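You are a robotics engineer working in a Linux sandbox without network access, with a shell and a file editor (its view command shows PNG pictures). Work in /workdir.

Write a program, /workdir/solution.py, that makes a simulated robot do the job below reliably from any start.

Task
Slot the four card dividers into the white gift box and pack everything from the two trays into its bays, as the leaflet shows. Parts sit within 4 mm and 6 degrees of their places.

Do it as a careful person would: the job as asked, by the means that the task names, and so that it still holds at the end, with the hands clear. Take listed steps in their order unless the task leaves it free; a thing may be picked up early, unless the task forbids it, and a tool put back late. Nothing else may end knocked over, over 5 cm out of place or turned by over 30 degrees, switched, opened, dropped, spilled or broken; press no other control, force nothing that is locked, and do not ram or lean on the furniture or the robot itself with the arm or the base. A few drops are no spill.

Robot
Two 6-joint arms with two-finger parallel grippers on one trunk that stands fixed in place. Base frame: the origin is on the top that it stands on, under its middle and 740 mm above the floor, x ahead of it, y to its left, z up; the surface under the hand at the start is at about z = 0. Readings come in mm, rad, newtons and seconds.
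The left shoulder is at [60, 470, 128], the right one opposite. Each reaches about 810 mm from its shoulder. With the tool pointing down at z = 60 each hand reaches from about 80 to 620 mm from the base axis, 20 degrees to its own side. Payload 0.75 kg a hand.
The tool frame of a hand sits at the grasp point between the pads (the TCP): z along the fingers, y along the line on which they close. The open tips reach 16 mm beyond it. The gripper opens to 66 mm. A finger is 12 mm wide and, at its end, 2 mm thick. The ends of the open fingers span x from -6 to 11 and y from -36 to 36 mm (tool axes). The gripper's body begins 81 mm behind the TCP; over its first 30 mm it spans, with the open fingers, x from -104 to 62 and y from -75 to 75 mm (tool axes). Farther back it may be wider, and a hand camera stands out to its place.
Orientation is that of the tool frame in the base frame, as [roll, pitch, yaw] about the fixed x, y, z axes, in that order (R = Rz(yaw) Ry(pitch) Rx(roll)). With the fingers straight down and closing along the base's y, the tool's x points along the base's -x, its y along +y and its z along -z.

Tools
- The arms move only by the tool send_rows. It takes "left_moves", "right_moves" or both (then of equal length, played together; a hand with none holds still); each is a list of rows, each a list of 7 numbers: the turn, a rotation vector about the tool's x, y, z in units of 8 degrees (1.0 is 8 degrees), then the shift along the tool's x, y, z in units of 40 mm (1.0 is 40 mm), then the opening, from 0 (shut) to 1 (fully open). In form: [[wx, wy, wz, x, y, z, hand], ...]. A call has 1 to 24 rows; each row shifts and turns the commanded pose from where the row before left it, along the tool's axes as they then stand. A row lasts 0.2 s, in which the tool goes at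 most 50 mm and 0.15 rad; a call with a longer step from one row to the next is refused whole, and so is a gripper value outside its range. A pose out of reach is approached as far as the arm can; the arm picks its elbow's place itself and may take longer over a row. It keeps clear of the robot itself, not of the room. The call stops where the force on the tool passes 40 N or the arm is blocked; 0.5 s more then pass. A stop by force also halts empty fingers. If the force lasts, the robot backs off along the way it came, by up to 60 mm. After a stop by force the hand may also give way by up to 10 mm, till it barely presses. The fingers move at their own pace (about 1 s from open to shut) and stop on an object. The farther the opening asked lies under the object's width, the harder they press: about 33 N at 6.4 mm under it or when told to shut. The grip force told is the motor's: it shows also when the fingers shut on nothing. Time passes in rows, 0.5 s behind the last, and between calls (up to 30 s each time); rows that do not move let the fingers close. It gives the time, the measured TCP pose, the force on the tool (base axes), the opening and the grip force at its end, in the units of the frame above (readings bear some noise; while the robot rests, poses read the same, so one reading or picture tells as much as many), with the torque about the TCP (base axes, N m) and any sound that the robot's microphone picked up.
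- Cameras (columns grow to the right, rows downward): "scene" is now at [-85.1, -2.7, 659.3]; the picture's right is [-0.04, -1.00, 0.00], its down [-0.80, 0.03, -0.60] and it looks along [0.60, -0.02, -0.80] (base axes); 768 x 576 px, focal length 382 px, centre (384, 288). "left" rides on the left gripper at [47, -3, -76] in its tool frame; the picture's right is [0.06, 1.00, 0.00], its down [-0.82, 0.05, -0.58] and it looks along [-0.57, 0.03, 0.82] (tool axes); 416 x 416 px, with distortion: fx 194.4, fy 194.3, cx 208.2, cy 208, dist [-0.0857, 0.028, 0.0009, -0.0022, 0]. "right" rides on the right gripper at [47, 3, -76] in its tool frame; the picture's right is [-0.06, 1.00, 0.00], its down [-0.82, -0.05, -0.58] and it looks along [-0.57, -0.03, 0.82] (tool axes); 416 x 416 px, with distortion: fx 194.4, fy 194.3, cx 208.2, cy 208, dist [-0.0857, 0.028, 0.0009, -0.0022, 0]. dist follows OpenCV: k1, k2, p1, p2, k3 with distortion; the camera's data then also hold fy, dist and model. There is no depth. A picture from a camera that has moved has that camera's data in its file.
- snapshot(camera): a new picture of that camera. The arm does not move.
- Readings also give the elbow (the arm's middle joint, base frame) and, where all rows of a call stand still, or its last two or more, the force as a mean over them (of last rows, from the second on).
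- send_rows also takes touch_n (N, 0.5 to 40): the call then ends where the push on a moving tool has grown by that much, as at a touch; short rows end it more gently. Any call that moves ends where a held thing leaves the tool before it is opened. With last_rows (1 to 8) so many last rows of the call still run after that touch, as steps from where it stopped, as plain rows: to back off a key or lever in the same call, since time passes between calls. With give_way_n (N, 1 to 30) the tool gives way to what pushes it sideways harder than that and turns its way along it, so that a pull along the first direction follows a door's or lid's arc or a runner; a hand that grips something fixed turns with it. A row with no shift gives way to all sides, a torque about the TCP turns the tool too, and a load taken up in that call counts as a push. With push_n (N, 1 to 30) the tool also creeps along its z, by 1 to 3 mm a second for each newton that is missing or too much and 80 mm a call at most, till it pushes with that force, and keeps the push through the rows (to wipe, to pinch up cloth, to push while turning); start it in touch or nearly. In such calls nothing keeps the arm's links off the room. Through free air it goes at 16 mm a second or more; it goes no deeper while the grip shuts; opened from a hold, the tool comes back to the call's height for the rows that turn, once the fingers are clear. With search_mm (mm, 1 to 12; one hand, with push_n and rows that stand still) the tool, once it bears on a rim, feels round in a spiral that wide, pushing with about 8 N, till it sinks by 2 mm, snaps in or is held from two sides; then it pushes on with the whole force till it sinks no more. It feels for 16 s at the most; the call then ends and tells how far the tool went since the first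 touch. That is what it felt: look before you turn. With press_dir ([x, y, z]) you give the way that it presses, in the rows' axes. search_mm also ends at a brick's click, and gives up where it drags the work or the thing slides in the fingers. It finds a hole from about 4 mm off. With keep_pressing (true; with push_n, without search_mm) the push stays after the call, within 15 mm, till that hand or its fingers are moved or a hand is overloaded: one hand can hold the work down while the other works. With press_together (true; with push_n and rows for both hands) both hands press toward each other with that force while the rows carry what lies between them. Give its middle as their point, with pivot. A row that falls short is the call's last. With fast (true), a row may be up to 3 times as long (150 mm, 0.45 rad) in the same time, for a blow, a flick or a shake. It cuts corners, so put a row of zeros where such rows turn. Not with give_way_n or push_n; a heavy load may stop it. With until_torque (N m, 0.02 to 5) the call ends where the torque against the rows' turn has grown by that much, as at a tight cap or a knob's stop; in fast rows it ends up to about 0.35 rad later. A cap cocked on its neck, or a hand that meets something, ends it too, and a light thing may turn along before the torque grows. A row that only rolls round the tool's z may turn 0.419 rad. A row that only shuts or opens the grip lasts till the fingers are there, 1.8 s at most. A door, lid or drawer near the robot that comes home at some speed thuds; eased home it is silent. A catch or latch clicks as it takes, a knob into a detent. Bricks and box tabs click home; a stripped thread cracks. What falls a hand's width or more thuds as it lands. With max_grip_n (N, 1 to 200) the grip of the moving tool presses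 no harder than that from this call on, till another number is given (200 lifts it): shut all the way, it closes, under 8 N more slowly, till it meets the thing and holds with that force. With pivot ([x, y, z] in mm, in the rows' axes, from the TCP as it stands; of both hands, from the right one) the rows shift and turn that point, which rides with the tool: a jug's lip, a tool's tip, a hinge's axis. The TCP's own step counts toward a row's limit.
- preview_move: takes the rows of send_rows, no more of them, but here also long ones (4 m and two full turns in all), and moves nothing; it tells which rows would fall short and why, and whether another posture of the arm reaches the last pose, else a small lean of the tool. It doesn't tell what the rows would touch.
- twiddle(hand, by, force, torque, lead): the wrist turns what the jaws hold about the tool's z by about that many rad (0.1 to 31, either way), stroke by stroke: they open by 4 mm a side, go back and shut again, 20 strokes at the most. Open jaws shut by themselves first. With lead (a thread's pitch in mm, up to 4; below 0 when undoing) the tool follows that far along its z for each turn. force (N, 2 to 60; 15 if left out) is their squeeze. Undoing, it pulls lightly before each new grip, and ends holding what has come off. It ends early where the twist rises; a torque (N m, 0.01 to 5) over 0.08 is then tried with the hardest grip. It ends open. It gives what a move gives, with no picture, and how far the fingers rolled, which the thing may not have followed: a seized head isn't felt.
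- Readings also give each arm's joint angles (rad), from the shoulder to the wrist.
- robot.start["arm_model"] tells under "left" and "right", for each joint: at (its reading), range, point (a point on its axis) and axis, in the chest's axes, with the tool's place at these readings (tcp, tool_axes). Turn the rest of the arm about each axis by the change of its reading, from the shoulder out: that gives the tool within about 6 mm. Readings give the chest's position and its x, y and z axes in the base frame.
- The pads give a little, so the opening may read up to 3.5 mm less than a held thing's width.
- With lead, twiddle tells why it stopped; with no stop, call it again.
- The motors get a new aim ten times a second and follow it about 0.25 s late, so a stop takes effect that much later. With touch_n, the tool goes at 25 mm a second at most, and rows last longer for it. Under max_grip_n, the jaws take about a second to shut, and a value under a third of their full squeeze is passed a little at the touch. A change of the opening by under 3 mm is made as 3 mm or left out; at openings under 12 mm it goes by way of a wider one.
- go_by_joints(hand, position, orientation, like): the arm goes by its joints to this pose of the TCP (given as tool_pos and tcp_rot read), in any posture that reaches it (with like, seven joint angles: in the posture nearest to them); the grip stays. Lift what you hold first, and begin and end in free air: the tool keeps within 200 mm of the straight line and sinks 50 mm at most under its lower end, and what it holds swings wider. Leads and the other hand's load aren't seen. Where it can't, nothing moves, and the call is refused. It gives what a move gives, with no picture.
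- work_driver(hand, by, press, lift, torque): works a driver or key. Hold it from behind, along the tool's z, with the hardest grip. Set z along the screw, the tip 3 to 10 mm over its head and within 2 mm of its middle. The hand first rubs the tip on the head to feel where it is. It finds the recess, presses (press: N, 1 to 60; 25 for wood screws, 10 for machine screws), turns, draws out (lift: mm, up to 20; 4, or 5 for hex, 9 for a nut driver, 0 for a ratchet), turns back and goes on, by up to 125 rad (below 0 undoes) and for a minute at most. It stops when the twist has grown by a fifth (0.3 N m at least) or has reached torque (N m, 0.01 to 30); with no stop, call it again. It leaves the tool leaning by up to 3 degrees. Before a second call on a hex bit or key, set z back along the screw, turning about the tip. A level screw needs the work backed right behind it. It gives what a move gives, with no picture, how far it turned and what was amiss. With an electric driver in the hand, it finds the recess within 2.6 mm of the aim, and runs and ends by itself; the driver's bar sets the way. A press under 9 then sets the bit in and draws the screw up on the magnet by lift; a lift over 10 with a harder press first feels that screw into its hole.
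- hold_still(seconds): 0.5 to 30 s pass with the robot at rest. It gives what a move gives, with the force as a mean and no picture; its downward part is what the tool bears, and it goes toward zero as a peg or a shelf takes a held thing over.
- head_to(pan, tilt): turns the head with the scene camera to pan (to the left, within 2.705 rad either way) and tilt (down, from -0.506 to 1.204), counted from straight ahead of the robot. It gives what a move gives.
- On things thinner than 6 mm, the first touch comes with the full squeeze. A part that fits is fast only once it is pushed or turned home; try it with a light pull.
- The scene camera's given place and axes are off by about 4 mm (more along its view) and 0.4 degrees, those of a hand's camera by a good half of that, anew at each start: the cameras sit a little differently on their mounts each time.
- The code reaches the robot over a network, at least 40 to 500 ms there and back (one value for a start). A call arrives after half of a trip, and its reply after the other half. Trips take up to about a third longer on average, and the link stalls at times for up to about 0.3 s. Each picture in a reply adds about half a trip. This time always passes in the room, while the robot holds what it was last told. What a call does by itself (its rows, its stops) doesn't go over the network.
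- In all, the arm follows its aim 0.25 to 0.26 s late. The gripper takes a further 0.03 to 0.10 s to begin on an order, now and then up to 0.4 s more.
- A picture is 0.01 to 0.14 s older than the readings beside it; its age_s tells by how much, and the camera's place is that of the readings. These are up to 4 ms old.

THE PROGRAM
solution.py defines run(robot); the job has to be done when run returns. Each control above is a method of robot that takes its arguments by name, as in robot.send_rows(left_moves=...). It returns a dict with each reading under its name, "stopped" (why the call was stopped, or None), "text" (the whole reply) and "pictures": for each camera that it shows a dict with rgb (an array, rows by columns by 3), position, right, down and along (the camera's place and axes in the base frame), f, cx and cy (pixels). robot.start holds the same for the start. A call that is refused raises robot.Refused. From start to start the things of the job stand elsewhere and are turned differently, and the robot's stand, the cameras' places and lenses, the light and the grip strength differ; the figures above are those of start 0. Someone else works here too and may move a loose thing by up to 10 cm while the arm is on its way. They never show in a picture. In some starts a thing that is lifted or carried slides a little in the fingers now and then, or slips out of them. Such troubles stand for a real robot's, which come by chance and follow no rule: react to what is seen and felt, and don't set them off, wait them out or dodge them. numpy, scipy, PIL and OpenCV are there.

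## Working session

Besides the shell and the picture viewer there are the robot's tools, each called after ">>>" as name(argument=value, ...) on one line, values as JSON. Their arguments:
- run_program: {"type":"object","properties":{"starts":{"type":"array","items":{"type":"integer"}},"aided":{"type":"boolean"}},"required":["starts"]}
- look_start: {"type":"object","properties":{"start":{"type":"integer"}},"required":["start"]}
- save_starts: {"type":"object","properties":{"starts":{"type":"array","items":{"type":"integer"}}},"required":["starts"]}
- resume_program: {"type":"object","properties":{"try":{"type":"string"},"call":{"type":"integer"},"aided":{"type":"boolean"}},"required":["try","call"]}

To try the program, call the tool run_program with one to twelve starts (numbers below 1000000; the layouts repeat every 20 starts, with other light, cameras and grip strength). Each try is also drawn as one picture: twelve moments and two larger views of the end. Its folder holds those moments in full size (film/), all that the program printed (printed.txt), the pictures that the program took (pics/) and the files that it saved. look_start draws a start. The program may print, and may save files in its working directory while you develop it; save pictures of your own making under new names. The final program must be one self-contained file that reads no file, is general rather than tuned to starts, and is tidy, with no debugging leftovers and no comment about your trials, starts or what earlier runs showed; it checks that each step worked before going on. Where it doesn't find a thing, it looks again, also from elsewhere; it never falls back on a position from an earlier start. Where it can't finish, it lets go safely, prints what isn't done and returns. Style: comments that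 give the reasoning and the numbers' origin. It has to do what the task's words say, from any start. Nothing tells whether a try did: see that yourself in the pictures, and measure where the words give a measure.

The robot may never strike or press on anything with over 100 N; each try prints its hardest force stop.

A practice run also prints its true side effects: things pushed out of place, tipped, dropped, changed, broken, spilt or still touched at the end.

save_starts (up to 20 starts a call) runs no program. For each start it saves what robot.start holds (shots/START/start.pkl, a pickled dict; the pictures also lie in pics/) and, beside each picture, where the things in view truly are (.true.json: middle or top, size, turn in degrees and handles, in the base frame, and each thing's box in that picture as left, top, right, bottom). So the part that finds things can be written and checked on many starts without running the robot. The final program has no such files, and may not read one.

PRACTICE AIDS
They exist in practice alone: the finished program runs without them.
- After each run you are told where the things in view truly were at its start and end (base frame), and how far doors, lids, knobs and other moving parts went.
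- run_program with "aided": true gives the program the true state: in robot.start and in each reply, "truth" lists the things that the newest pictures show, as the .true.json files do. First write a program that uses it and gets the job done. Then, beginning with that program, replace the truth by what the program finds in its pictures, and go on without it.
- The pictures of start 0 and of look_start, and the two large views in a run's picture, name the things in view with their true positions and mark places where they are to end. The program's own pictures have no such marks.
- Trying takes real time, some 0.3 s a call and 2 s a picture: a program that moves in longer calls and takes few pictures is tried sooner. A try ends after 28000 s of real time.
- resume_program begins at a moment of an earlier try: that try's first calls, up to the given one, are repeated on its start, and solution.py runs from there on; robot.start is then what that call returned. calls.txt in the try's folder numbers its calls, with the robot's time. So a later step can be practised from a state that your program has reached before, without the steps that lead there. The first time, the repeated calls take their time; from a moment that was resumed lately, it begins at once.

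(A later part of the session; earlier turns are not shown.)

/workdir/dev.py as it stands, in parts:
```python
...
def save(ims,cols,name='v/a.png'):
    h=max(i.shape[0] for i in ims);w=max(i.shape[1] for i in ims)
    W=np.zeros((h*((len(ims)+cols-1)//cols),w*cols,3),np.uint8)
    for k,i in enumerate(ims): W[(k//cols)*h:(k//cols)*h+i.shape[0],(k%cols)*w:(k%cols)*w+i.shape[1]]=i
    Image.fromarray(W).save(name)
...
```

```bash
cd /workdir && cat src/d_arm.py src/e_world.py dev.py t15.py
```

```text
# ----------------------------------------------------------------------------
# The arms
# ----------------------------------------------------------------------------
OPEN = 66.0
TIP = 16.0                           # the fingertips lie this far beyond the TCP
DOWN = np.diag([-1.0, 1.0, -1.0, 1.0])  # the tool pointing down, closing along y
JOINTS = [0, 1, 3, 4, 5, 6]          # the third of the seven readings is no joint on this arm


def finger_shape(side, swell=0.0):
    """One finger, measured from its pad. It is a wedge: 10 mm wide and sharp at the tip."""
    def level(z, x0, x1, y0, y1):
        return [(x, side * y, z) for x in (x0 - swell, x1 + swell) for y in (y0 - swell / 2, y1 + swell)]
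    tip, waist = level(TIP + swell, -1.3, 8.9, 0.5, 0.8), level(-25, -16, 16.8, 4.1, 19.9)
    return Shape([Solid(tip + waist),
                  Solid(waist + level(-38, -22, 27, 5, 25) + level(-57, -28, 27, 6, 26) + level(-78, -18, 18, 6, 26),
                        spacing=6)])


FINGERS = {side: finger_shape(side) for side in (-1, 1)}
FINGER_BLINDS = {side: finger_shape(side, 1.2) for side in (-1, 1)}  # what they hide, with a margin
# The gripper's body, the wrist, and the housing that stands out on the side away from the camera.
PALM = Shape([block((-36, 36), (-77, 77), (-114, -76), spacing=8), block((-34, 34), (-34, 34), (-230, -114), spacing=8),
              block((-106, -30), (-30, 30), (-165, -81), spacing=8)])
LENS = Shape([block((30, 63), (-18, 18), (-92, -68), spacing=8)])
LINK = Shape([block((-45, 45), (-45, 45), (-30, 336), spacing=40)])  # the upper arm and the forearm, 306 and 300 mm


def hand_bodies(T, opening, fingers=FINGERS):
    return [(fingers[s], T @ pose(y=s * opening / 2)) for s in (-1, 1)] + [(PALM, T), (LENS, T)]


def link_between(a, b):
    T = np.eye(4)
    T[:3, 2], T[:3, 3] = unit(b - a), a
    T[:3, 0] = unit(np.cross(T[:3, 2], (0.01, 0.01, 1)))
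    T[:3, 1] = np.cross(T[:3, 2], T[:3, 0])
    return LINK, T


def glide(A, B, share):
    """A tool pose between two. Turning by yaw keeps the wrist off the end of its range."""
    a, b = (Rotation.from_matrix((T @ DOWN)[:3, :3]).as_euler('xyz', degrees=True) for T in (A, B))
    roll, pitch, yaw = a + share * (b - a)
    return pose(*(A[:3, 3] + share * (B[:3, 3] - A[:3, 3])), yaw, pitch, roll) @ DOWN


class Arm:
    """An arm's geometry, where it truly is, and how it trails its command.

    `error` is what the pictures have taught: the offsets of the six joint readings, then a step
    each for the arm's foot, for the camera's mount, and for what is left over near this posture.
    """

    def __init__(self, side, start, at):
        self.side, self.sign, self.at = side, 1 if side == 'left' else -1, at
        model, chest = start['arm_model'][side], np.array(start['chest position'], float)
        self.zero = np.array(model['at'])[JOINTS]
        self.limits = np.array(model['range'])[JOINTS]
        self.points = np.array(model['point'])[JOINTS] + chest
        self.axes = unit(np.array(model['axis'])[JOINTS])
        self.tool = pose(*(model['tcp'] + chest))
        self.tool[:3, :3] = Rotation.from_matrix(np.array(model['tool_axes']).T).as_matrix()
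        self.foot = pose(*self.points[0, :2])
        self.error = np.zeros(24)
        self.read(start)
        self.mount = inv(self.reading) @ View(start['pictures'][side]).T
        self.aim, self.opening = self.q.copy(), self.width
        # Friction: command less reading, in rad, after a joint has gone down (row 0) or up (row 1).
        # The shoulder carries the arm, so it trails by far the most, and only when it lifts.
        self.lag = np.array([[-4.5, -46, -16, -6, -9, -9], [4.5, 0, 5, 6, 9, 9]]) / 1000
        self.heading = np.zeros(6, int)

    def read(self, reply):
        self.reading = pose(*reply[self.side + '_tool_pos'], *np.array(reply[self.side + '_tcp_rot'])[::-1] / DEG)
        # The pose is read more finely than the joints, so they are worked back from it.
        self.q = self.solve(self.reading, np.array(reply[self.side + '_joint angles'])[JOINTS])
        self.width, self.squeeze = reply[self.side + '_gripper_width'], reply[self.side + '_gripper_force']
        self.pose = self.true(self.q)

    def chain(self, q):
        """The tool's pose, and a point on each joint's axis and its direction."""
        T, points, axes = np.eye(4), [], []
        for point, axis, angle in zip(self.points, self.axes, q - self.zero):
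            points.append(apply(T, point))
            axes.append(T[:3, :3] @ axis)
            link = twist(np.r_[0, 0, 0, axis * angle])
            link[:3, 3] = point - link[:3, :3] @ point
            T = T @ link
        return T @ self.tool, np.array(points), np.array(axes)

    def jacobian(self, q):
        """The tool's pose and its step, in its own axes, for a turn of each joint."""
        T, points, axes = self.chain(q)
        return T, np.c_[np.cross(axes, T[:3, 3] - points) @ T[:3, :3], axes @ T[:3, :3]].T

    def solve(self, target, q):
        """The joint angles for a pose by the arm's model, from a guess; None if there are none."""
        for _ in range(25):
            T, J = self.jacobian(q)
            change = np.linalg.solve(J, step_of(inv(T) @ target))
            q = q + change * min(1, 0.4 / (np.abs(change).max() + 1e-12))
            if np.abs(change).max() < 2e-5:
                return q
        return None

    def stand(self):
        return self.foot @ twist(self.error[6:12]) @ inv(self.foot)

    def true(self, q):
        return self.stand() @ self.chain(q + self.error[:6])[0] @ twist(self.error[18:])

    def camera(self):
        return self.pose @ self.mount @ twist(self.error[12:18])

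    def nominal(self, T):
        return inv(self.stand()) @ T @ inv(twist(self.error[18:]))

    def stretch(self, T):
        """How far the wrist is from the shoulder for a true pose. The arm is straight at 606 mm."""
        wrist = apply(self.nominal(T) @ inv(self.tool), self.points[4])
        return np.linalg.norm(wrist - self.points[1])

    def joints_for(self, T, guess=None):
        """The joint readings at which the tool is truly at a pose; None if it can't get there."""
        if self.stretch(T) > 596:
            return None
        q = self.solve(self.nominal(T), (self.q if guess is None else guess) + self.error[:6])
        if q is None:
            return None
        q = q - self.error[:6]
        return q if ((q > self.limits[:, 0] + 0.07) & (q < self.limits[:, 1] - 0.07)).all() else None

    def bodies(self, fingers=FINGERS):
        points = apply(self.stand(), self.chain(self.q + self.error[:6])[1])
        return (hand_bodies(self.pose, self.width, fingers)
                + [link_between(points[1], points[2]), link_between(points[2], points[4])])

    def aims_along(self, waypoints, pace):
        """Joint commands, one a row, that lead through true poses in spite of the friction."""
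        aims, aim, q, here = [], self.aim, self.q, self.pose
        for there in waypoints:
            distance, angle = apart(here, there)
            count = int(np.ceil(max(distance / pace, angle / (pace / 5.5), 1e-6)))
            # Longer stretches start and end gently.
            shares = np.arange(1, count + 1) / count if count < 3 else np.r_[np.arange(count) + 0.5, count] / count
            for share in shares:
                goal = self.joints_for(glide(here, there, share), q)
                if goal is None:
                    raise Trouble('the %s arm cannot reach %s' % (self.side, there[:3, 3].round()))
                # A joint is left alone if it would move the fingertips by less than 0.15 mm.
                moves = np.abs(goal - q) > (3e-4, 3e-4, 4e-4, 8e-4, 8e-4, 1.5e-3)
                self.heading = np.where(moves, np.sign(goal - q), self.heading).astype(int)
                aim = np.where(moves, goal + self.lag[(goal > q).astype(int), range(6)], aim)
                q = np.where(moves, goal, q)
                aims.append(aim)
            here = there
        return aims

    def rows_for(self, aims):
        """Each command as a step from the one before, split where it is too long for one row."""
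        rows = []
        for aim in aims:
            A, B = self.chain(self.aim)[0], self.chain(aim)[0]
            distance, angle = apart(A, B)
            count = int(np.ceil(max(distance / 49, angle / 8.4, 1e-6)))
            poses = [between(A, B, k / count) for k in range(count + 1)]
            rows += [step_of(inv(a) @ b) for a, b in zip(poses, poses[1:])]
            self.aim = aim
        return [[*(step[3:] / (8 * DEG)), *(step[:3] / 40)] for step in rows]

    def learn_lag(self):
        """After a free move: the lag just seen holds for going on, and shifts that for going back."""
        for j in np.flatnonzero(self.heading):
            row = int(self.heading[j] > 0)
            news = self.aim[j] - self.q[j] - self.lag[row, j]
            self.lag[row, j] += news
            self.lag[1 - row, j] += 0.5 * news
        self.heading[:] = 0


# ----------------------------------------------------------------------------
# Finding a thing in a picture
# ----------------------------------------------------------------------------
def likeness(log, colour):
    """How well pixels (log of their colour, 0 to 1) match a colour. Shade may darken it."""
    off = log - colour
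    bright = off.mean(-1)
    hue = ((off - bright[..., None]) ** 2).sum(-1)
    return np.exp(-0.5 * (hue / 0.25 ** 2 + (bright / np.where(bright > 0, 0.4, 0.55)) ** 2))


def search(view, shape, T, half, turns, cell, count):
    """The likeliest poses of a shape, shifted from T by up to `half` and turned by any of `turns`.

    A pose scores where the shape's colour lies just inside its outline and not just outside.
    Seen on level planes, a shift of the shape is a shift of the picture, which makes that quick.
    """
    n, pad = int(half / cell), int((1.3 * shape.radius + 12) / cell)
    grid = np.arange(-n - pad, n + pad + 1) * cell
    plane = np.stack(np.meshgrid(grid + T[0, 3], grid + T[1, 3], [0.0], indexing='ij'), -1)[:, :, 0]
    logs, maps, best, best_turn = {}, {}, np.zeros((2 * n + 1,) * 2, np.float32), np.zeros((2 * n + 1,) * 2)
    for turn in turns:
        body = [(shape, shifted(pose(yaw=turn) @ shifted(T, -T[:3, 3]), T[:3, 3]))]
        spacing = shape.radius * view.f[0] / np.linalg.norm(view.T[:3, 3] - T[:3, 3]) / 9
        outline = Outline(view, body, [0], spacing)
        points = outline.points(body)
        points[:, 2] = np.round(points[:, 2] / (3 * cell)) * 3 * cell
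        uv = view.project(points)
        to_plane = np.linalg.inv(np.stack([view.project(points + axis) - uv for axis in np.eye(3)[:2]], 2))
        sides = [points[:, :2] - T[:2, 3] + np.einsum('nij,nj->ni', to_plane, outline.uv - uv + k * outline.normal)
                 for k in (-1.4, 1.4)]
        sides = np.clip(np.round(np.array(sides) / cell).astype(int) + pad, 0, 2 * pad)
        total, full = np.zeros_like(best), 1e-6
        for side, i in zip(*np.nonzero(outline.owners == 0)):
            colour, height = outline.colours[side, i], points[i, 2]
            key = (height, *np.round(colour / 0.3))
            if height not in logs:
                logs[height] = np.log(sample(view.smooth, view.project(plane + (0, 0, height)))) - view.tint
            if key not in maps:
                maps[key] = likeness(logs[height], colour).astype(np.float32)
            (a, b), (c, d) = sides[side, i], sides[1 - side, i]
            total += maps[key][a:a + 2 * n + 1, b:b + 2 * n + 1] - maps[key][c:c + 2 * n + 1, d:d + 2 * n + 1]
            full += 1 if outline.owners[1 - side, i] else 1 - likeness(outline.colours[1 - side, i], colour)
        best_turn[total / full > best] = turn
        best = np.maximum(best, total / full)
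    peaks = np.argwhere((best == cv2.dilate(best, np.ones((5, 5)))) & (best > 0))
    peaks = peaks[np.argsort(-best[peaks[:, 0], peaks[:, 1]])[:count]]
    return [(best[i, j], shifted(pose(yaw=best_turn[i, j]) @ shifted(T, -T[:3, 3]),
                                 T[:3, 3] + ((i - n) * cell, (j - n) * cell, 0))) for i, j in peaks]


def snap(view, shape, T, others, doubt, reach=4.0):
    """Pull one shape onto the picture's edges. Gives its pose, the share of its visible outline
    that is there (and in the right colour), and the number of points on that outline."""
    first, information = T, np.linalg.inv(doubt)
    for r in (reach, 2.5):
        bodies = [(shape, T)] + others
        outline = Outline(view, bodies, [0], 2.0)
        if len(outline.uv) < 8:
            return T, 0.0, 0
        design = outline.motion(view, bodies)[0]
        step, _, fit = settle(design, *outline.find_edges(view, r), information, step_of(inv(T) @ first),
                              np.maximum(0.7, r * np.array([0.5, 0.35, 0.25])))
        T = T @ twist(step)
    outline.motion(view, [(shape, T)] + others)
    sides = np.stack([outline.uv + k * outline.normal for k in (-1.3, 1.3)])
    colour = likeness(np.log(sample(view.smooth, sides)) - view.tint, outline.colours)[outline.owners == 0]
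    return T, fit.mean() * min(1.0, colour.mean() / 0.6), len(fit)
import glob,pickle,json,sys,time
from PIL import Image
exec(compile(''.join(open(f).read() for f in sorted(glob.glob('/workdir/src/[a-y]_*.py'))),'all','exec'))
open('/workdir/all','w').write(''.join(open(f).read() for f in sorted(glob.glob('/workdir/src/[a-y]_*.py'))))
np.set_printoptions(precision=2, suppress=True, linewidth=170)
def loadpic(path):
    d=json.load(open(path.replace('.png','.json'))); d['rgb']=np.array(Image.open(path).convert('RGB')); return d
def overlay(view,ol,good=None,scale=3,crop=None,rot=False):
    im=cv2.resize(view.rgb,None,fx=scale,fy=scale,interpolation=cv2.INTER_CUBIC)
    if ol is not None:
      for i,p in enumerate(getattr(ol,'uv',ol)):
        g=1 if good is None else good[i]
        cv2.circle(im,tuple(int(k) for k in np.round(((p+0.5)*scale-0.5)*16)),int(12),(0,220,0) if g>0.4 else (255,0,0),-1,cv2.LINE_AA,4)
    if crop: im=im[crop[1]*scale:crop[3]*scale,crop[0]*scale:crop[2]*scale]
    return im[::-1,::-1] if rot else im
def save(ims,cols,name='v/a.png'):
    h=max(i.shape[0] for i in ims);w=max(i.shape[1] for i in ims)
    W=np.zeros((h*((len(ims)+cols-1)//cols),w*cols,3),np.uint8)
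    for k,i in enumerate(ims): W[(k//cols)*h:(k//cols)*h+i.shape[0],(k%cols)*w:(k%cols)*w+i.shape[1]]=i
    Image.fromarray(W).save(name)
def toolpose(r,side):
    T=np.eye(4);T[:3,3]=r[side+'_tool_pos'];T[:3,:3]=Rotation.from_euler('xyz',r[side+'_tcp_rot']).as_matrix();return T
def ortho(view,T,xr,yr,z,res=0.5,grid=10,lab=20):
    xs=np.arange(xr[1],xr[0],-res)-res/2; ys=np.arange(yr[1],yr[0],-res)-res/2
    X,Y=np.meshgrid(xs,ys,indexing='ij'); uv=view.project(apply(T,np.stack([X,Y,X*0+z],-1))).astype(np.float32)
    im=cv2.remap(view.rgb,uv,None,cv2.INTER_CUBIC)
    if grid:
        for x in range(int(np.ceil(xr[0]/grid))*grid,int(xr[1])+1,grid):
            for y in range(int(np.ceil(yr[0]/grid))*grid,int(yr[1])+1,grid):
                r,c=int(round((xr[1]-x)/res)),int(round((yr[1]-y)/res)); im[max(r-1,0):r+1,max(c-1,0):c+1]=(255,0,0) if x%50 or y%50 else (0,0,255)
        for x in range(int(np.ceil(xr[0]/lab))*lab,int(xr[1])+1,lab): cv2.putText(im,str(x),(0,int((xr[1]-x)/res)+4),0,0.4,(0,255,255),1)
        for y in range(int(np.ceil(yr[0]/lab))*lab,int(yr[1])+1,lab): cv2.putText(im,str(y),(int((yr[1]-y)/res)-12,12),0,0.4,(0,255,255),1)
    return im
NAMES={'white gift box':'box','short divider':'short divider','long divider':'long divider','bottle insert':'insert','gift bottle':'bottle','spare battery':'battery','travel charger':'charger','cream gift tube':'tube','coiled cable':'cable','tea carton':'tea'}
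def truth_world(s,things=None):
    W=[]
    for t in things or json.load(open(f'/workdir/shots/{s}/pics/000_scene.true.json'))['things']:
        k=NAMES[t['name']];yaw=t['yaw']+(0 if k=='short divider' else 90)
        T=pose(*t['centre'][:2],0 if k=='box' else 4,yaw);W.append([k,T])
        if k=='long divider': W.append(['tray',T@pose(-112.6,0.3,-4)])
        if k=='tea':
            B=T@pose(yaw=-90)
            W+=[['tray',B@pose(27,74.5,-4)],['dental kit',B@pose(100.5,62)],['comb',B@pose(100.5,12)],['cotton buds',B@pose(100.5,-38)],['towel',B@pose(-38.7,175.5)],['towel',B@pose(-38.7,105.5)]]
    return W
from dev import *
def white(view):
    g=np.stack(np.meshgrid(np.arange(200,480,4.),np.arange(-180,120,4.),[0.]),-1)
    L=np.log(sample(view.smooth,view.project(g))).reshape(-1,3);b=L.min(1)
    return np.median(L[b>np.percentile(b,75)],0)-np.log(215+DARK)
for s in map(int,sys.argv[1:]):
    st=pickle.load(open(f'shots/{s}/start.pkl','rb'));v=View(st['pictures']['scene']);v.tint=white(v);W=truth_world(s)
    arms=[b for side in('left','right') for b in Arm(side,st,0).bodies(FINGER_BLINDS)]
    print('==',s,v.tint);t0=time.time();line=[]
    for k in dict.fromkeys(k for k,T in W):
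        Ts=[T for kk,T in W if kk==k];sh=SHAPES[k];t1=time.time()
        others=[(SHAPES[kk],T) for kk,T in W if kk=='tray' and k not in('tray','box')]+arms
        if k in('tray','box'): C=sorted([c for y in((300,-340) if k=='tray' else (0,)) for c in search(v,sh,pose(350,y),150,np.arange(-21,22,3),4,4)],key=lambda c:-c[0])
        else:
            tr=min((T for kk,T in W if kk=='tray'),key=lambda T:abs(T[1,3]-Ts[0][1,3]));y0=round((yaw_of(Ts[0])-yaw_of(tr))/90)*90
            stp=min(10,180/sh.radius);C=search(v,sh,tr@pose(z=4,yaw=y0),140,np.arange(-2,3)*stp,2,len(Ts)+3)
        out=[]
        for sc,T in C:
            T2,f,n=snap(v,sh,T,others,spread((4,4,.1),(.1,.1,3)))
            d=min(np.linalg.norm(T2[:2,3]-X[:2,3]) for X in Ts);out.append('%s%.2f/%.2f'%('*' if d<8 else '',sc,f))
        line.append('%s: %s'%(k[:5],' '.join(out[:len(Ts)+2])))
    print(' | '.join(line),'%.1fs'%(time.time()-t0))
```

View /workdir/start0/pics/000_scene.png

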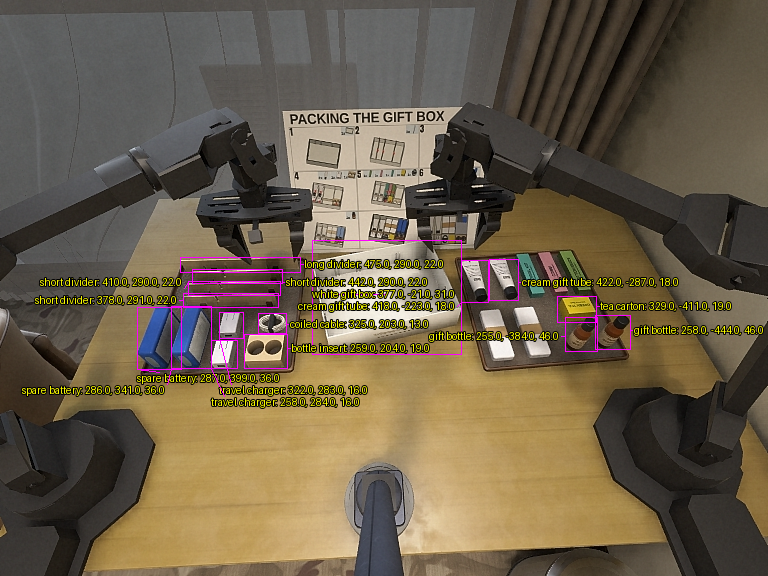

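```bash
cd /workdir && cat base.py && cat shots/0/pics/000_scene.true.json | head -c 3500 && ls runs runs/*008* v
```

```text
import numpy as np, cv2, pickle, time
from scipy.spatial.transform import Rotation as Rot
np.set_printoptions(precision=2, suppress=True, linewidth=160)
DOWN=np.diag([-1.,1,-1])
def Rz(d): return Rot.from_euler('z',d,degrees=True).as_matrix()
def Ry(d): return Rot.from_euler('y',d,degrees=True).as_matrix()
def Rx(d): return Rot.from_euler('x',d,degrees=True).as_matrix()
class Arm:
    def __init__(s,robot,side):
        s.r=robot; s.side=side; s.last=robot.start
        s.p,s.R=s.read(); s.g=1.0
    def read(s):
        return np.array(s.last[s.side+'_tool_pos'],float),Rot.from_euler('xyz',s.last[s.side+'_tcp_rot']).as_matrix()
    def rows(s,p,R,g,step=30,n=None):
        p=np.array(p,float)
        rv=Rot.from_matrix(s.R.T@R).as_rotvec()
        n=n or max(1,int(np.ceil(max(np.linalg.norm(p-s.p)/step,np.linalg.norm(rv)/0.12))))
        out=[];Rc=s.R
        for i in range(n):
            d=Rc.T@((p-s.p)/n)
            out.append([*(rv/n/np.radians(8)),*(d/40),g])
            Rc=Rc@Rot.from_rotvec(rv/n).as_matrix()
        s.p,s.R,s.g=p,R,g
        return [[float(v) for v in r] for r in out]
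    def move(s,p,R=None,g=None,step=30,n=None,**kw):
        R=s.R if R is None else R; g=s.g if g is None else g
        rows=s.rows(p,R,g,step,n)
        for i in range(0,len(rows),24):
            s.last=s.r.send_rows(**{s.side+'_moves':rows[i:i+24]},**kw)
        pm,Rm=s.read()
        print(s.side,'t',s.last['t'],'cmd',s.p,'err',pm-s.p,np.degrees(Rot.from_matrix(Rm@s.R.T).as_rotvec()),'F',s.last[s.side+'_wrist_force'],s.last['stopped'],list(s.last['pictures']))
        return s.last
{"time_s": 0.0, "things": [{"name": "white gift box", "centre": [377.0, -21.0, 31.0], "size": [259.0, 190.0, 62.0], "yaw": -78.0, "tilt": 0, "foot_top_z": [0.0, 62.0], "box": [312, 240, 461, 354]}, {"name": "short divider", "centre": [442.0, 290.0, 22.0], "size": [183.0, 3.0, 36.0], "yaw": -90.0, "tilt": 0, "foot_top_z": [4.0, 40.0], "box": [192, 269, 282, 283]}, {"name": "short divider", "centre": [410.0, 290.0, 22.0], "size": [183.0, 3.0, 36.0], "yaw": -90.0, "tilt": 0, "foot_top_z": [4.0, 40.0], "box": [188, 281, 280, 295]}, {"name": "short divider", "centre": [378.0, 291.0, 22.0], "size": [183.0, 3.0, 36.0], "yaw": -90.0, "tilt": 0, "foot_top_z": [4.0, 40.0], "box": [183, 293, 278, 307]}, {"name": "long divider", "centre": [475.0, 290.0, 22.0], "size": [252.0, 3.0, 36.0], "yaw": -90.0, "tilt": 2, "foot_top_z": [4.0, 40.0], "box": [180, 257, 300, 272]}, {"name": "bottle insert", "centre": [259.0, 204.0, 19.0], "size": [66.0, 54.0, 30.0], "yaw": -90.0, "tilt": 0, "foot_top_z": [4.0, 34.0], "box": [244, 334, 287, 368]}, {"name": "gift bottle", "centre": [255.0, -384.0, 46.0], "size": [29.0, 29.0, 84.0], "yaw": -87.0, "tilt": 0, "foot_top_z": [4.0, 88.0], "box": [565, 317, 597, 351]}, {"name": "gift bottle", "centre": [258.0, -444.0, 46.0], "size": [29.0, 29.0, 84.0], "yaw": -87.0, "tilt":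 0, "foot_top_z": [4.0, 88.0], "box": [595, 315, 630, 349]}, {"name": "spare battery", "centre": [287.0, 399.0, 36.0], "size": [28.0, 100.0, 64.0], "yaw": -90.0, "tilt": 0, "foot_top_z": [4.0, 68.0], "box": [137, 307, 181, 369]}, {"name": "travel charger", "centre": [322.0, 283.0, 16.0], "size": [33.0, 48.0, 24.0], "yaw": -90.0, "tilt": 0, "foot_top_z": [4.0, 28.0], "box": [219, 312, 243, 338]}, {"name": "cream gift tube", "centre": [418.0, -223.0, 18.0], "size": [39.0, 112.0, 28.0], "yaw": -87.0, "tilt": 2, "foot_top_z": [2.0, 34.0], "box": [461, 260, 488, 302]}, {"name": "spare battery", "centre": [286.0, 341.0, 36.0], "size": [28.0, 100.0, 64.0], "yaw": -90.0, "tilt": 0, "foot_top_z": [4.0, 68.0], "box": [171, 306, 211, 368]}, {"name": "travel charger", "centre": [258.0, 284.0, 16.0], "size": [33.0, 48.0, 24.0], "yaw": -90.0, "tilt": 0, "foot_top_z": [4.0, 28.0], "box": [211, 340, 237, 368]}, {"name": "cream gift tube", "centre": [422.0, -287.0, 18.0], "size": [39.0, 112.0, 28.0], "yaw": -87.0, "tilt": 2, "foot_top_z": [2.0, 34.0], "box": [489, 259, 518, 300]}, {"name": "coiled cable", "centre": [325.0, 203.0, 13.0], "size": [38.0, 54.0, 18.0], "yaw": 0.0, "tilt": 0, "foot_top_z": [4.0, 22.0], "box": [258, 313, 286, 333]}, {"name": "tea carton", "centre": [329.0, -411.0, 19.0], "size": [38.0, 54.0, 30.0], "yaw": 3.0, "tilt": 0, "foot_top_z": [4.0, 34.0], "box": [557, 296, 596, 322]}]}runs:
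002_start19
003_start0
004_start0
005_start0
005_start19
006_start0
006_start19
006_start7
007_start0
007_start7
008_start0
008_start7

runs/008_start0:
calls.txt
film
film.png
log.pkl
pics
pics.pkl
printed.txt
solution.py

runs/008_start7:
calls.txt
film
film.png
log.pkl
pics
pics.pkl
printed.txt
solution.py

v:
a.png
m0.png
m12.png
m18.png
m6.png
```

```bash
cd /workdir && cat > t16.py <<'E'
from dev import *
P=pickle.load(open('runs/008_start7/pics.pkl','rb'))
print(type(P),len(P)); 
x=P[0]; print(type(x), [ (k if not hasattr(k,'keys') else list(k.keys())) if not isinstance(k,np.ndarray) else k.shape for k in x][:6])
E
python3 t16.py; cat runs/008_start7/solution.py | sed -n 30,80p; python3 -c "
import pickle
s=pickle.load(open('/workdir/shots/0/start.pkl','rb'));print(s.keys());print(s['arm_model']['left']);print(s['text'][-900:])"
```

```text
<class 'list'> 72
<class 'dict'> ['side', 'tag', 'r', 'pic']
        pm,Rm=s.read()

        return s.last
import numpy as np
from scipy.spatial.transform import Rotation as Rot
np.set_printoptions(precision=2, suppress=True, linewidth=170)
J6=[0,1,3,4,5,6]
class Kin:
    def __init__(s,m,chest=(0,0,128.1)):
        s.at=np.array(m['at'])[J6]; s.pt=np.array(m['point'])[J6]+chest; s.ax=np.array(m['axis'])[J6]; s.ax/=np.linalg.norm(s.ax,axis=1)[:,None]
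        s.tcp=np.array(m['tcp'])+chest; s.R=Rot.from_matrix(np.array(m['tool_axes']).T).as_matrix(); s.rng=np.array(m['range'])[J6]
    def fk(s,q,jac=False):
        R=np.eye(3);t=np.zeros(3);A=[];P=[]
        for i in range(6):
            A.append(R@s.ax[i]);P.append(R@s.pt[i]+t)
            Ri=Rot.from_rotvec(s.ax[i]*(q[i]-s.at[i])).as_matrix()
            t=t+R@(s.pt[i]-Ri@s.pt[i]);R=R@Ri
        p=R@s.tcp+t
        if jac:
            A=np.array(A);return p,R@s.R,np.vstack([np.cross(A,p-np.array(P)).T,A.T])
        return p,R@s.R
    def ik(s,p,R,q):
        q=np.array(q,float)
        for _ in range(30):
            pc,Rc,J=s.fk(q,True)
            e=np.r_[p-pc,Rot.from_matrix(R@Rc.T).as_rotvec()]
            d=np.linalg.solve(J,e); q+=d*min(1,0.3/max(1e-9,abs(d).max()))
            if abs(d).max()<1e-7:break
        return q
def run(robot):
    log=[]
    L=Arm(robot,'left'); Rr=Arm(robot,'right')
    for A in (L,Rr): A.K=Kin(robot.start['arm_model'][A.side])
    def gbj(A,p,R):
        A.last=robot.go_by_joints(hand=A.side,position=[float(v) for v in p],orientation=[float(v) for v in Rot.from_matrix(R).as_euler('xyz')])
        A.p=np.array(p,float);A.R=R
    rng=np.random.default_rng(1)
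    gbj(Rr,[250,-20,110+60],DOWN); 
    gbj(Rr,[380,-100,115],Ry(-10)@DOWN);gbj(L,[330,130,125],Rx(-10)@DOWN)
    for A in (L,Rr):
        A.q0=A.K.ik(A.p,A.R,np.array(A.last[A.side+'_joint angles'])[J6]); A.q=A.q0.copy()
    amp=np.array([8,30,18,16,16,16])/1000
    for i in range(420):
        mode=i//70
        rows={};path={}
        for A in (L,Rr):
            tgt=np.clip(A.q+rng.uniform(-1,1,6)*amp*(1 if mode!=1 else 1.7)*(rng.uniform(size=6)<0.8),A.q0-2.5*amp,A.q0+2.5*amp)
            if mode in (0,1): P=[tgt]
            elif mode==2: P=[tgt,tgt,tgt,tgt]
            elif mode==3: P=[tgt+rng.uniform(-1,1,6)*amp,tgt]
            elif mode==4: P=[tgt+0.8*amp*k for k in (1.0,-0.9,0.8,-0.7,0.6,-0.5,0.4,-0.3,0.2,0)]
dict_keys(['stopped', 'text', 't', 'left_tool_pos', 'left_tcp_rot', 'left_wrist_force', 'left_moment', 'left_gripper_width', 'left_gripper_force', 'left_joint angles', 'left_elbow', 'right_tool_pos', 'right_tcp_rot', 'right_wrist_force', 'right_moment', 'right_gripper_width', 'right_gripper_force', 'right_joint angles', 'right_elbow', 'chest position', 'chest axes', 'head pan, tilt', 'pictures', 'arm_model'])
{'at': [0.88244, 0.17558, 0.0, 1.36712, 0.00052, 1.61059, 0.88209], 'range': [[-3.05433, 3.05433], [-1.81514, 1.22173], [0.0, 0.0], [0.03491, 3.10669], [-3.05433, 3.05433], [-1.8326, 2.19911], [-3.05433, 3.05433]], 'point': [[60.0, 470.0, -48.0], [60.0, 470.0, 0.0], [60.0, 470.0, 0.0], [130.5, 384.2, 285.0], [257.5, 229.8, 290.6], [321.0, 152.6, 293.5], [320.2, 153.6, 188.7]], 'axis': [[0.0, 0.0, -1.0], [0.7723, 0.6353, 0.0], [0.0, 0.0, 0.0], [0.7723, 0.6353, 0.0], [-0.635, 0.772, -0.0281], [0.7723, 0.6352, -0.0005], [0.0078, -0.0087, 0.9999]], 'slides': [False, False, False, False, False, False, False], 'tcp': [319.6, 154.4, 93.7], 'tool_axes': [[-1.0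, -0.0004, 0.007], [-0.0003, 1.0, 0.0087], [-0.007, 0.0087, -0.9999]]}
t: 0.0
left_tool_pos: [319.9, 154.3, 221.8]
left_tcp_rot: [3.133, -0.007, 3.142]
left_wrist_force: [-0.3, 0.2, -0.8]
left_moment: [0.04, 0.05, 0.02]
left_gripper_width: 66.0
left_gripper_force: 0.1
left_joint angles: [0.883, 0.176, 0.0, 1.367, 0.0, 1.611, 0.881]
left_elbow: [131.1, 384.0, 413.0]
right_tool_pos: [328.3, -131.4, 221.5]
right_tcp_rot: [-3.135, -0.011, -3.14]
right_wrist_force: [0.9, 0.9, -0.7]
right_moment: [-0.05, 0.05, -0.01]
right_gripper_width: 66.0
right_gripper_force: 0.1
right_joint angles: [0.899, 0.262, 0.0, 1.246, 0.003, 1.646, 0.895]
right_elbow: [144.1, -364.0, 402.2]
chest position: [0.0, -0.0, 128.1]
chest axes: [[1.0, -0.0002, 0.0], [0.0002, 1.0, 0.0], [0.0, 0.0, 1.0]]
head pan, tilt: [-0.037, 0.923]
```

```bash
cd /workdir && cat > t16.py <<'E'
from dev import *
P=pickle.load(open('runs/008_start7/pics.pkl','rb'))
print([(i,p['side'][0],p['tag']) for i,p in enumerate(P)])
idx=[i for i,p in enumerate(P) if p['side']!='scene']
ims=[P[i]['pic']['rgb'][::-1,::-1] for i in (2,6,14,30,34,44)]
save(ims,3)
E
rm -f v/a.png; python3 t16.py; sed -n 1,12p runs/008_start7/calls.txt; cat runs/008_start7/printed.txt | tail -20
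```

```text
[(0, 'l', 'finger'), (1, 'l', 'finger'), (2, 'l', 'finger'), (3, 'l', 'finger'), (4, 'l', 'finger'), (5, 'l', 'finger'), (6, 'l', 'finger'), (7, 'r', 'finger'), (8, 'r', 'finger'), (9, 'r', 'finger'), (10, 'r', 'finger'), (11, 'r', 'finger'), (12, 'r', 'finger'), (13, 'r', 'finger'), (14, 'l', 'other'), (15, 'l', 'other'), (16, 'l', 'other'), (17, 'l', 'other'), (18, 'l', 'other'), (19, 's', 'scene'), (20, 'l', 'snap'), (21, 'l', 'snap'), (22, 'l', 'snap'), (23, 'l', 'snap'), (24, 'l', 'snap'), (25, 'l', 'snap'), (26, 'l', 'snap'), (27, 'l', 'snap'), (28, 'l', 'snap'), (29, 'l', 'snap'), (30, 'l', 'snap'), (31, 'l', 'snap'), (32, 'l', 'snap'), (33, 'l', 'snap'), (34, 'l', 'snap'), (35, 'l', 'snap'), (36, 'l', 'snap'), (37, 'l', 'snap'), (38, 'l', 'snap'), (39, 'l', 'snap'), (40, 'l', 'snap'), (41, 'l', 'snap'), (42, 'l', 'snap'), (43, 'l', 'snap'), (44, 'l', 'snap'), (45, 'l', 'snap'), (46, 'r', 'snap'), (47, 'r', 'snap'), (48, 'r', 'snap'), (49, 'r', 'snap'), (50, 'r', 'snap'), (51, 'r', 'snap'), (52, 'r', 'snap'), (53, 'r', 'snap'), (54, 'r', 'snap'), (55, 'r', 'snap'), (56, 'r', 'snap'), (57, 'r', 'snap'), (58, 'r', 'snap'), (59, 'r', 'snap'), (60, 'r', 'snap'), (61, 'r', 'snap'), (62, 'r', 'snap'), (63, 'r', 'snap'), (64, 'r', 'snap'), (65, 'r', 'snap'), (66, 'r', 'snap'), (67, 'r', 'snap'), (68, 'r', 'snap'), (69, 'r', 'snap'), (70, 'r', 'snap'), (71, 'r', 'snap')]
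1 1.1 s go_by_joints
2 2.3 s go_by_joints
3 3.9 s go_by_joints
4 5.1 s send_rows
5 7.2 s hold_still
6 8.0 s send_rows
7 8.9 s send_rows
8 9.8 s send_rows
9 10.7 s send_rows
10 11.5 s send_rows
11 13.6 s hold_still
12 14.5 s send_rows
```

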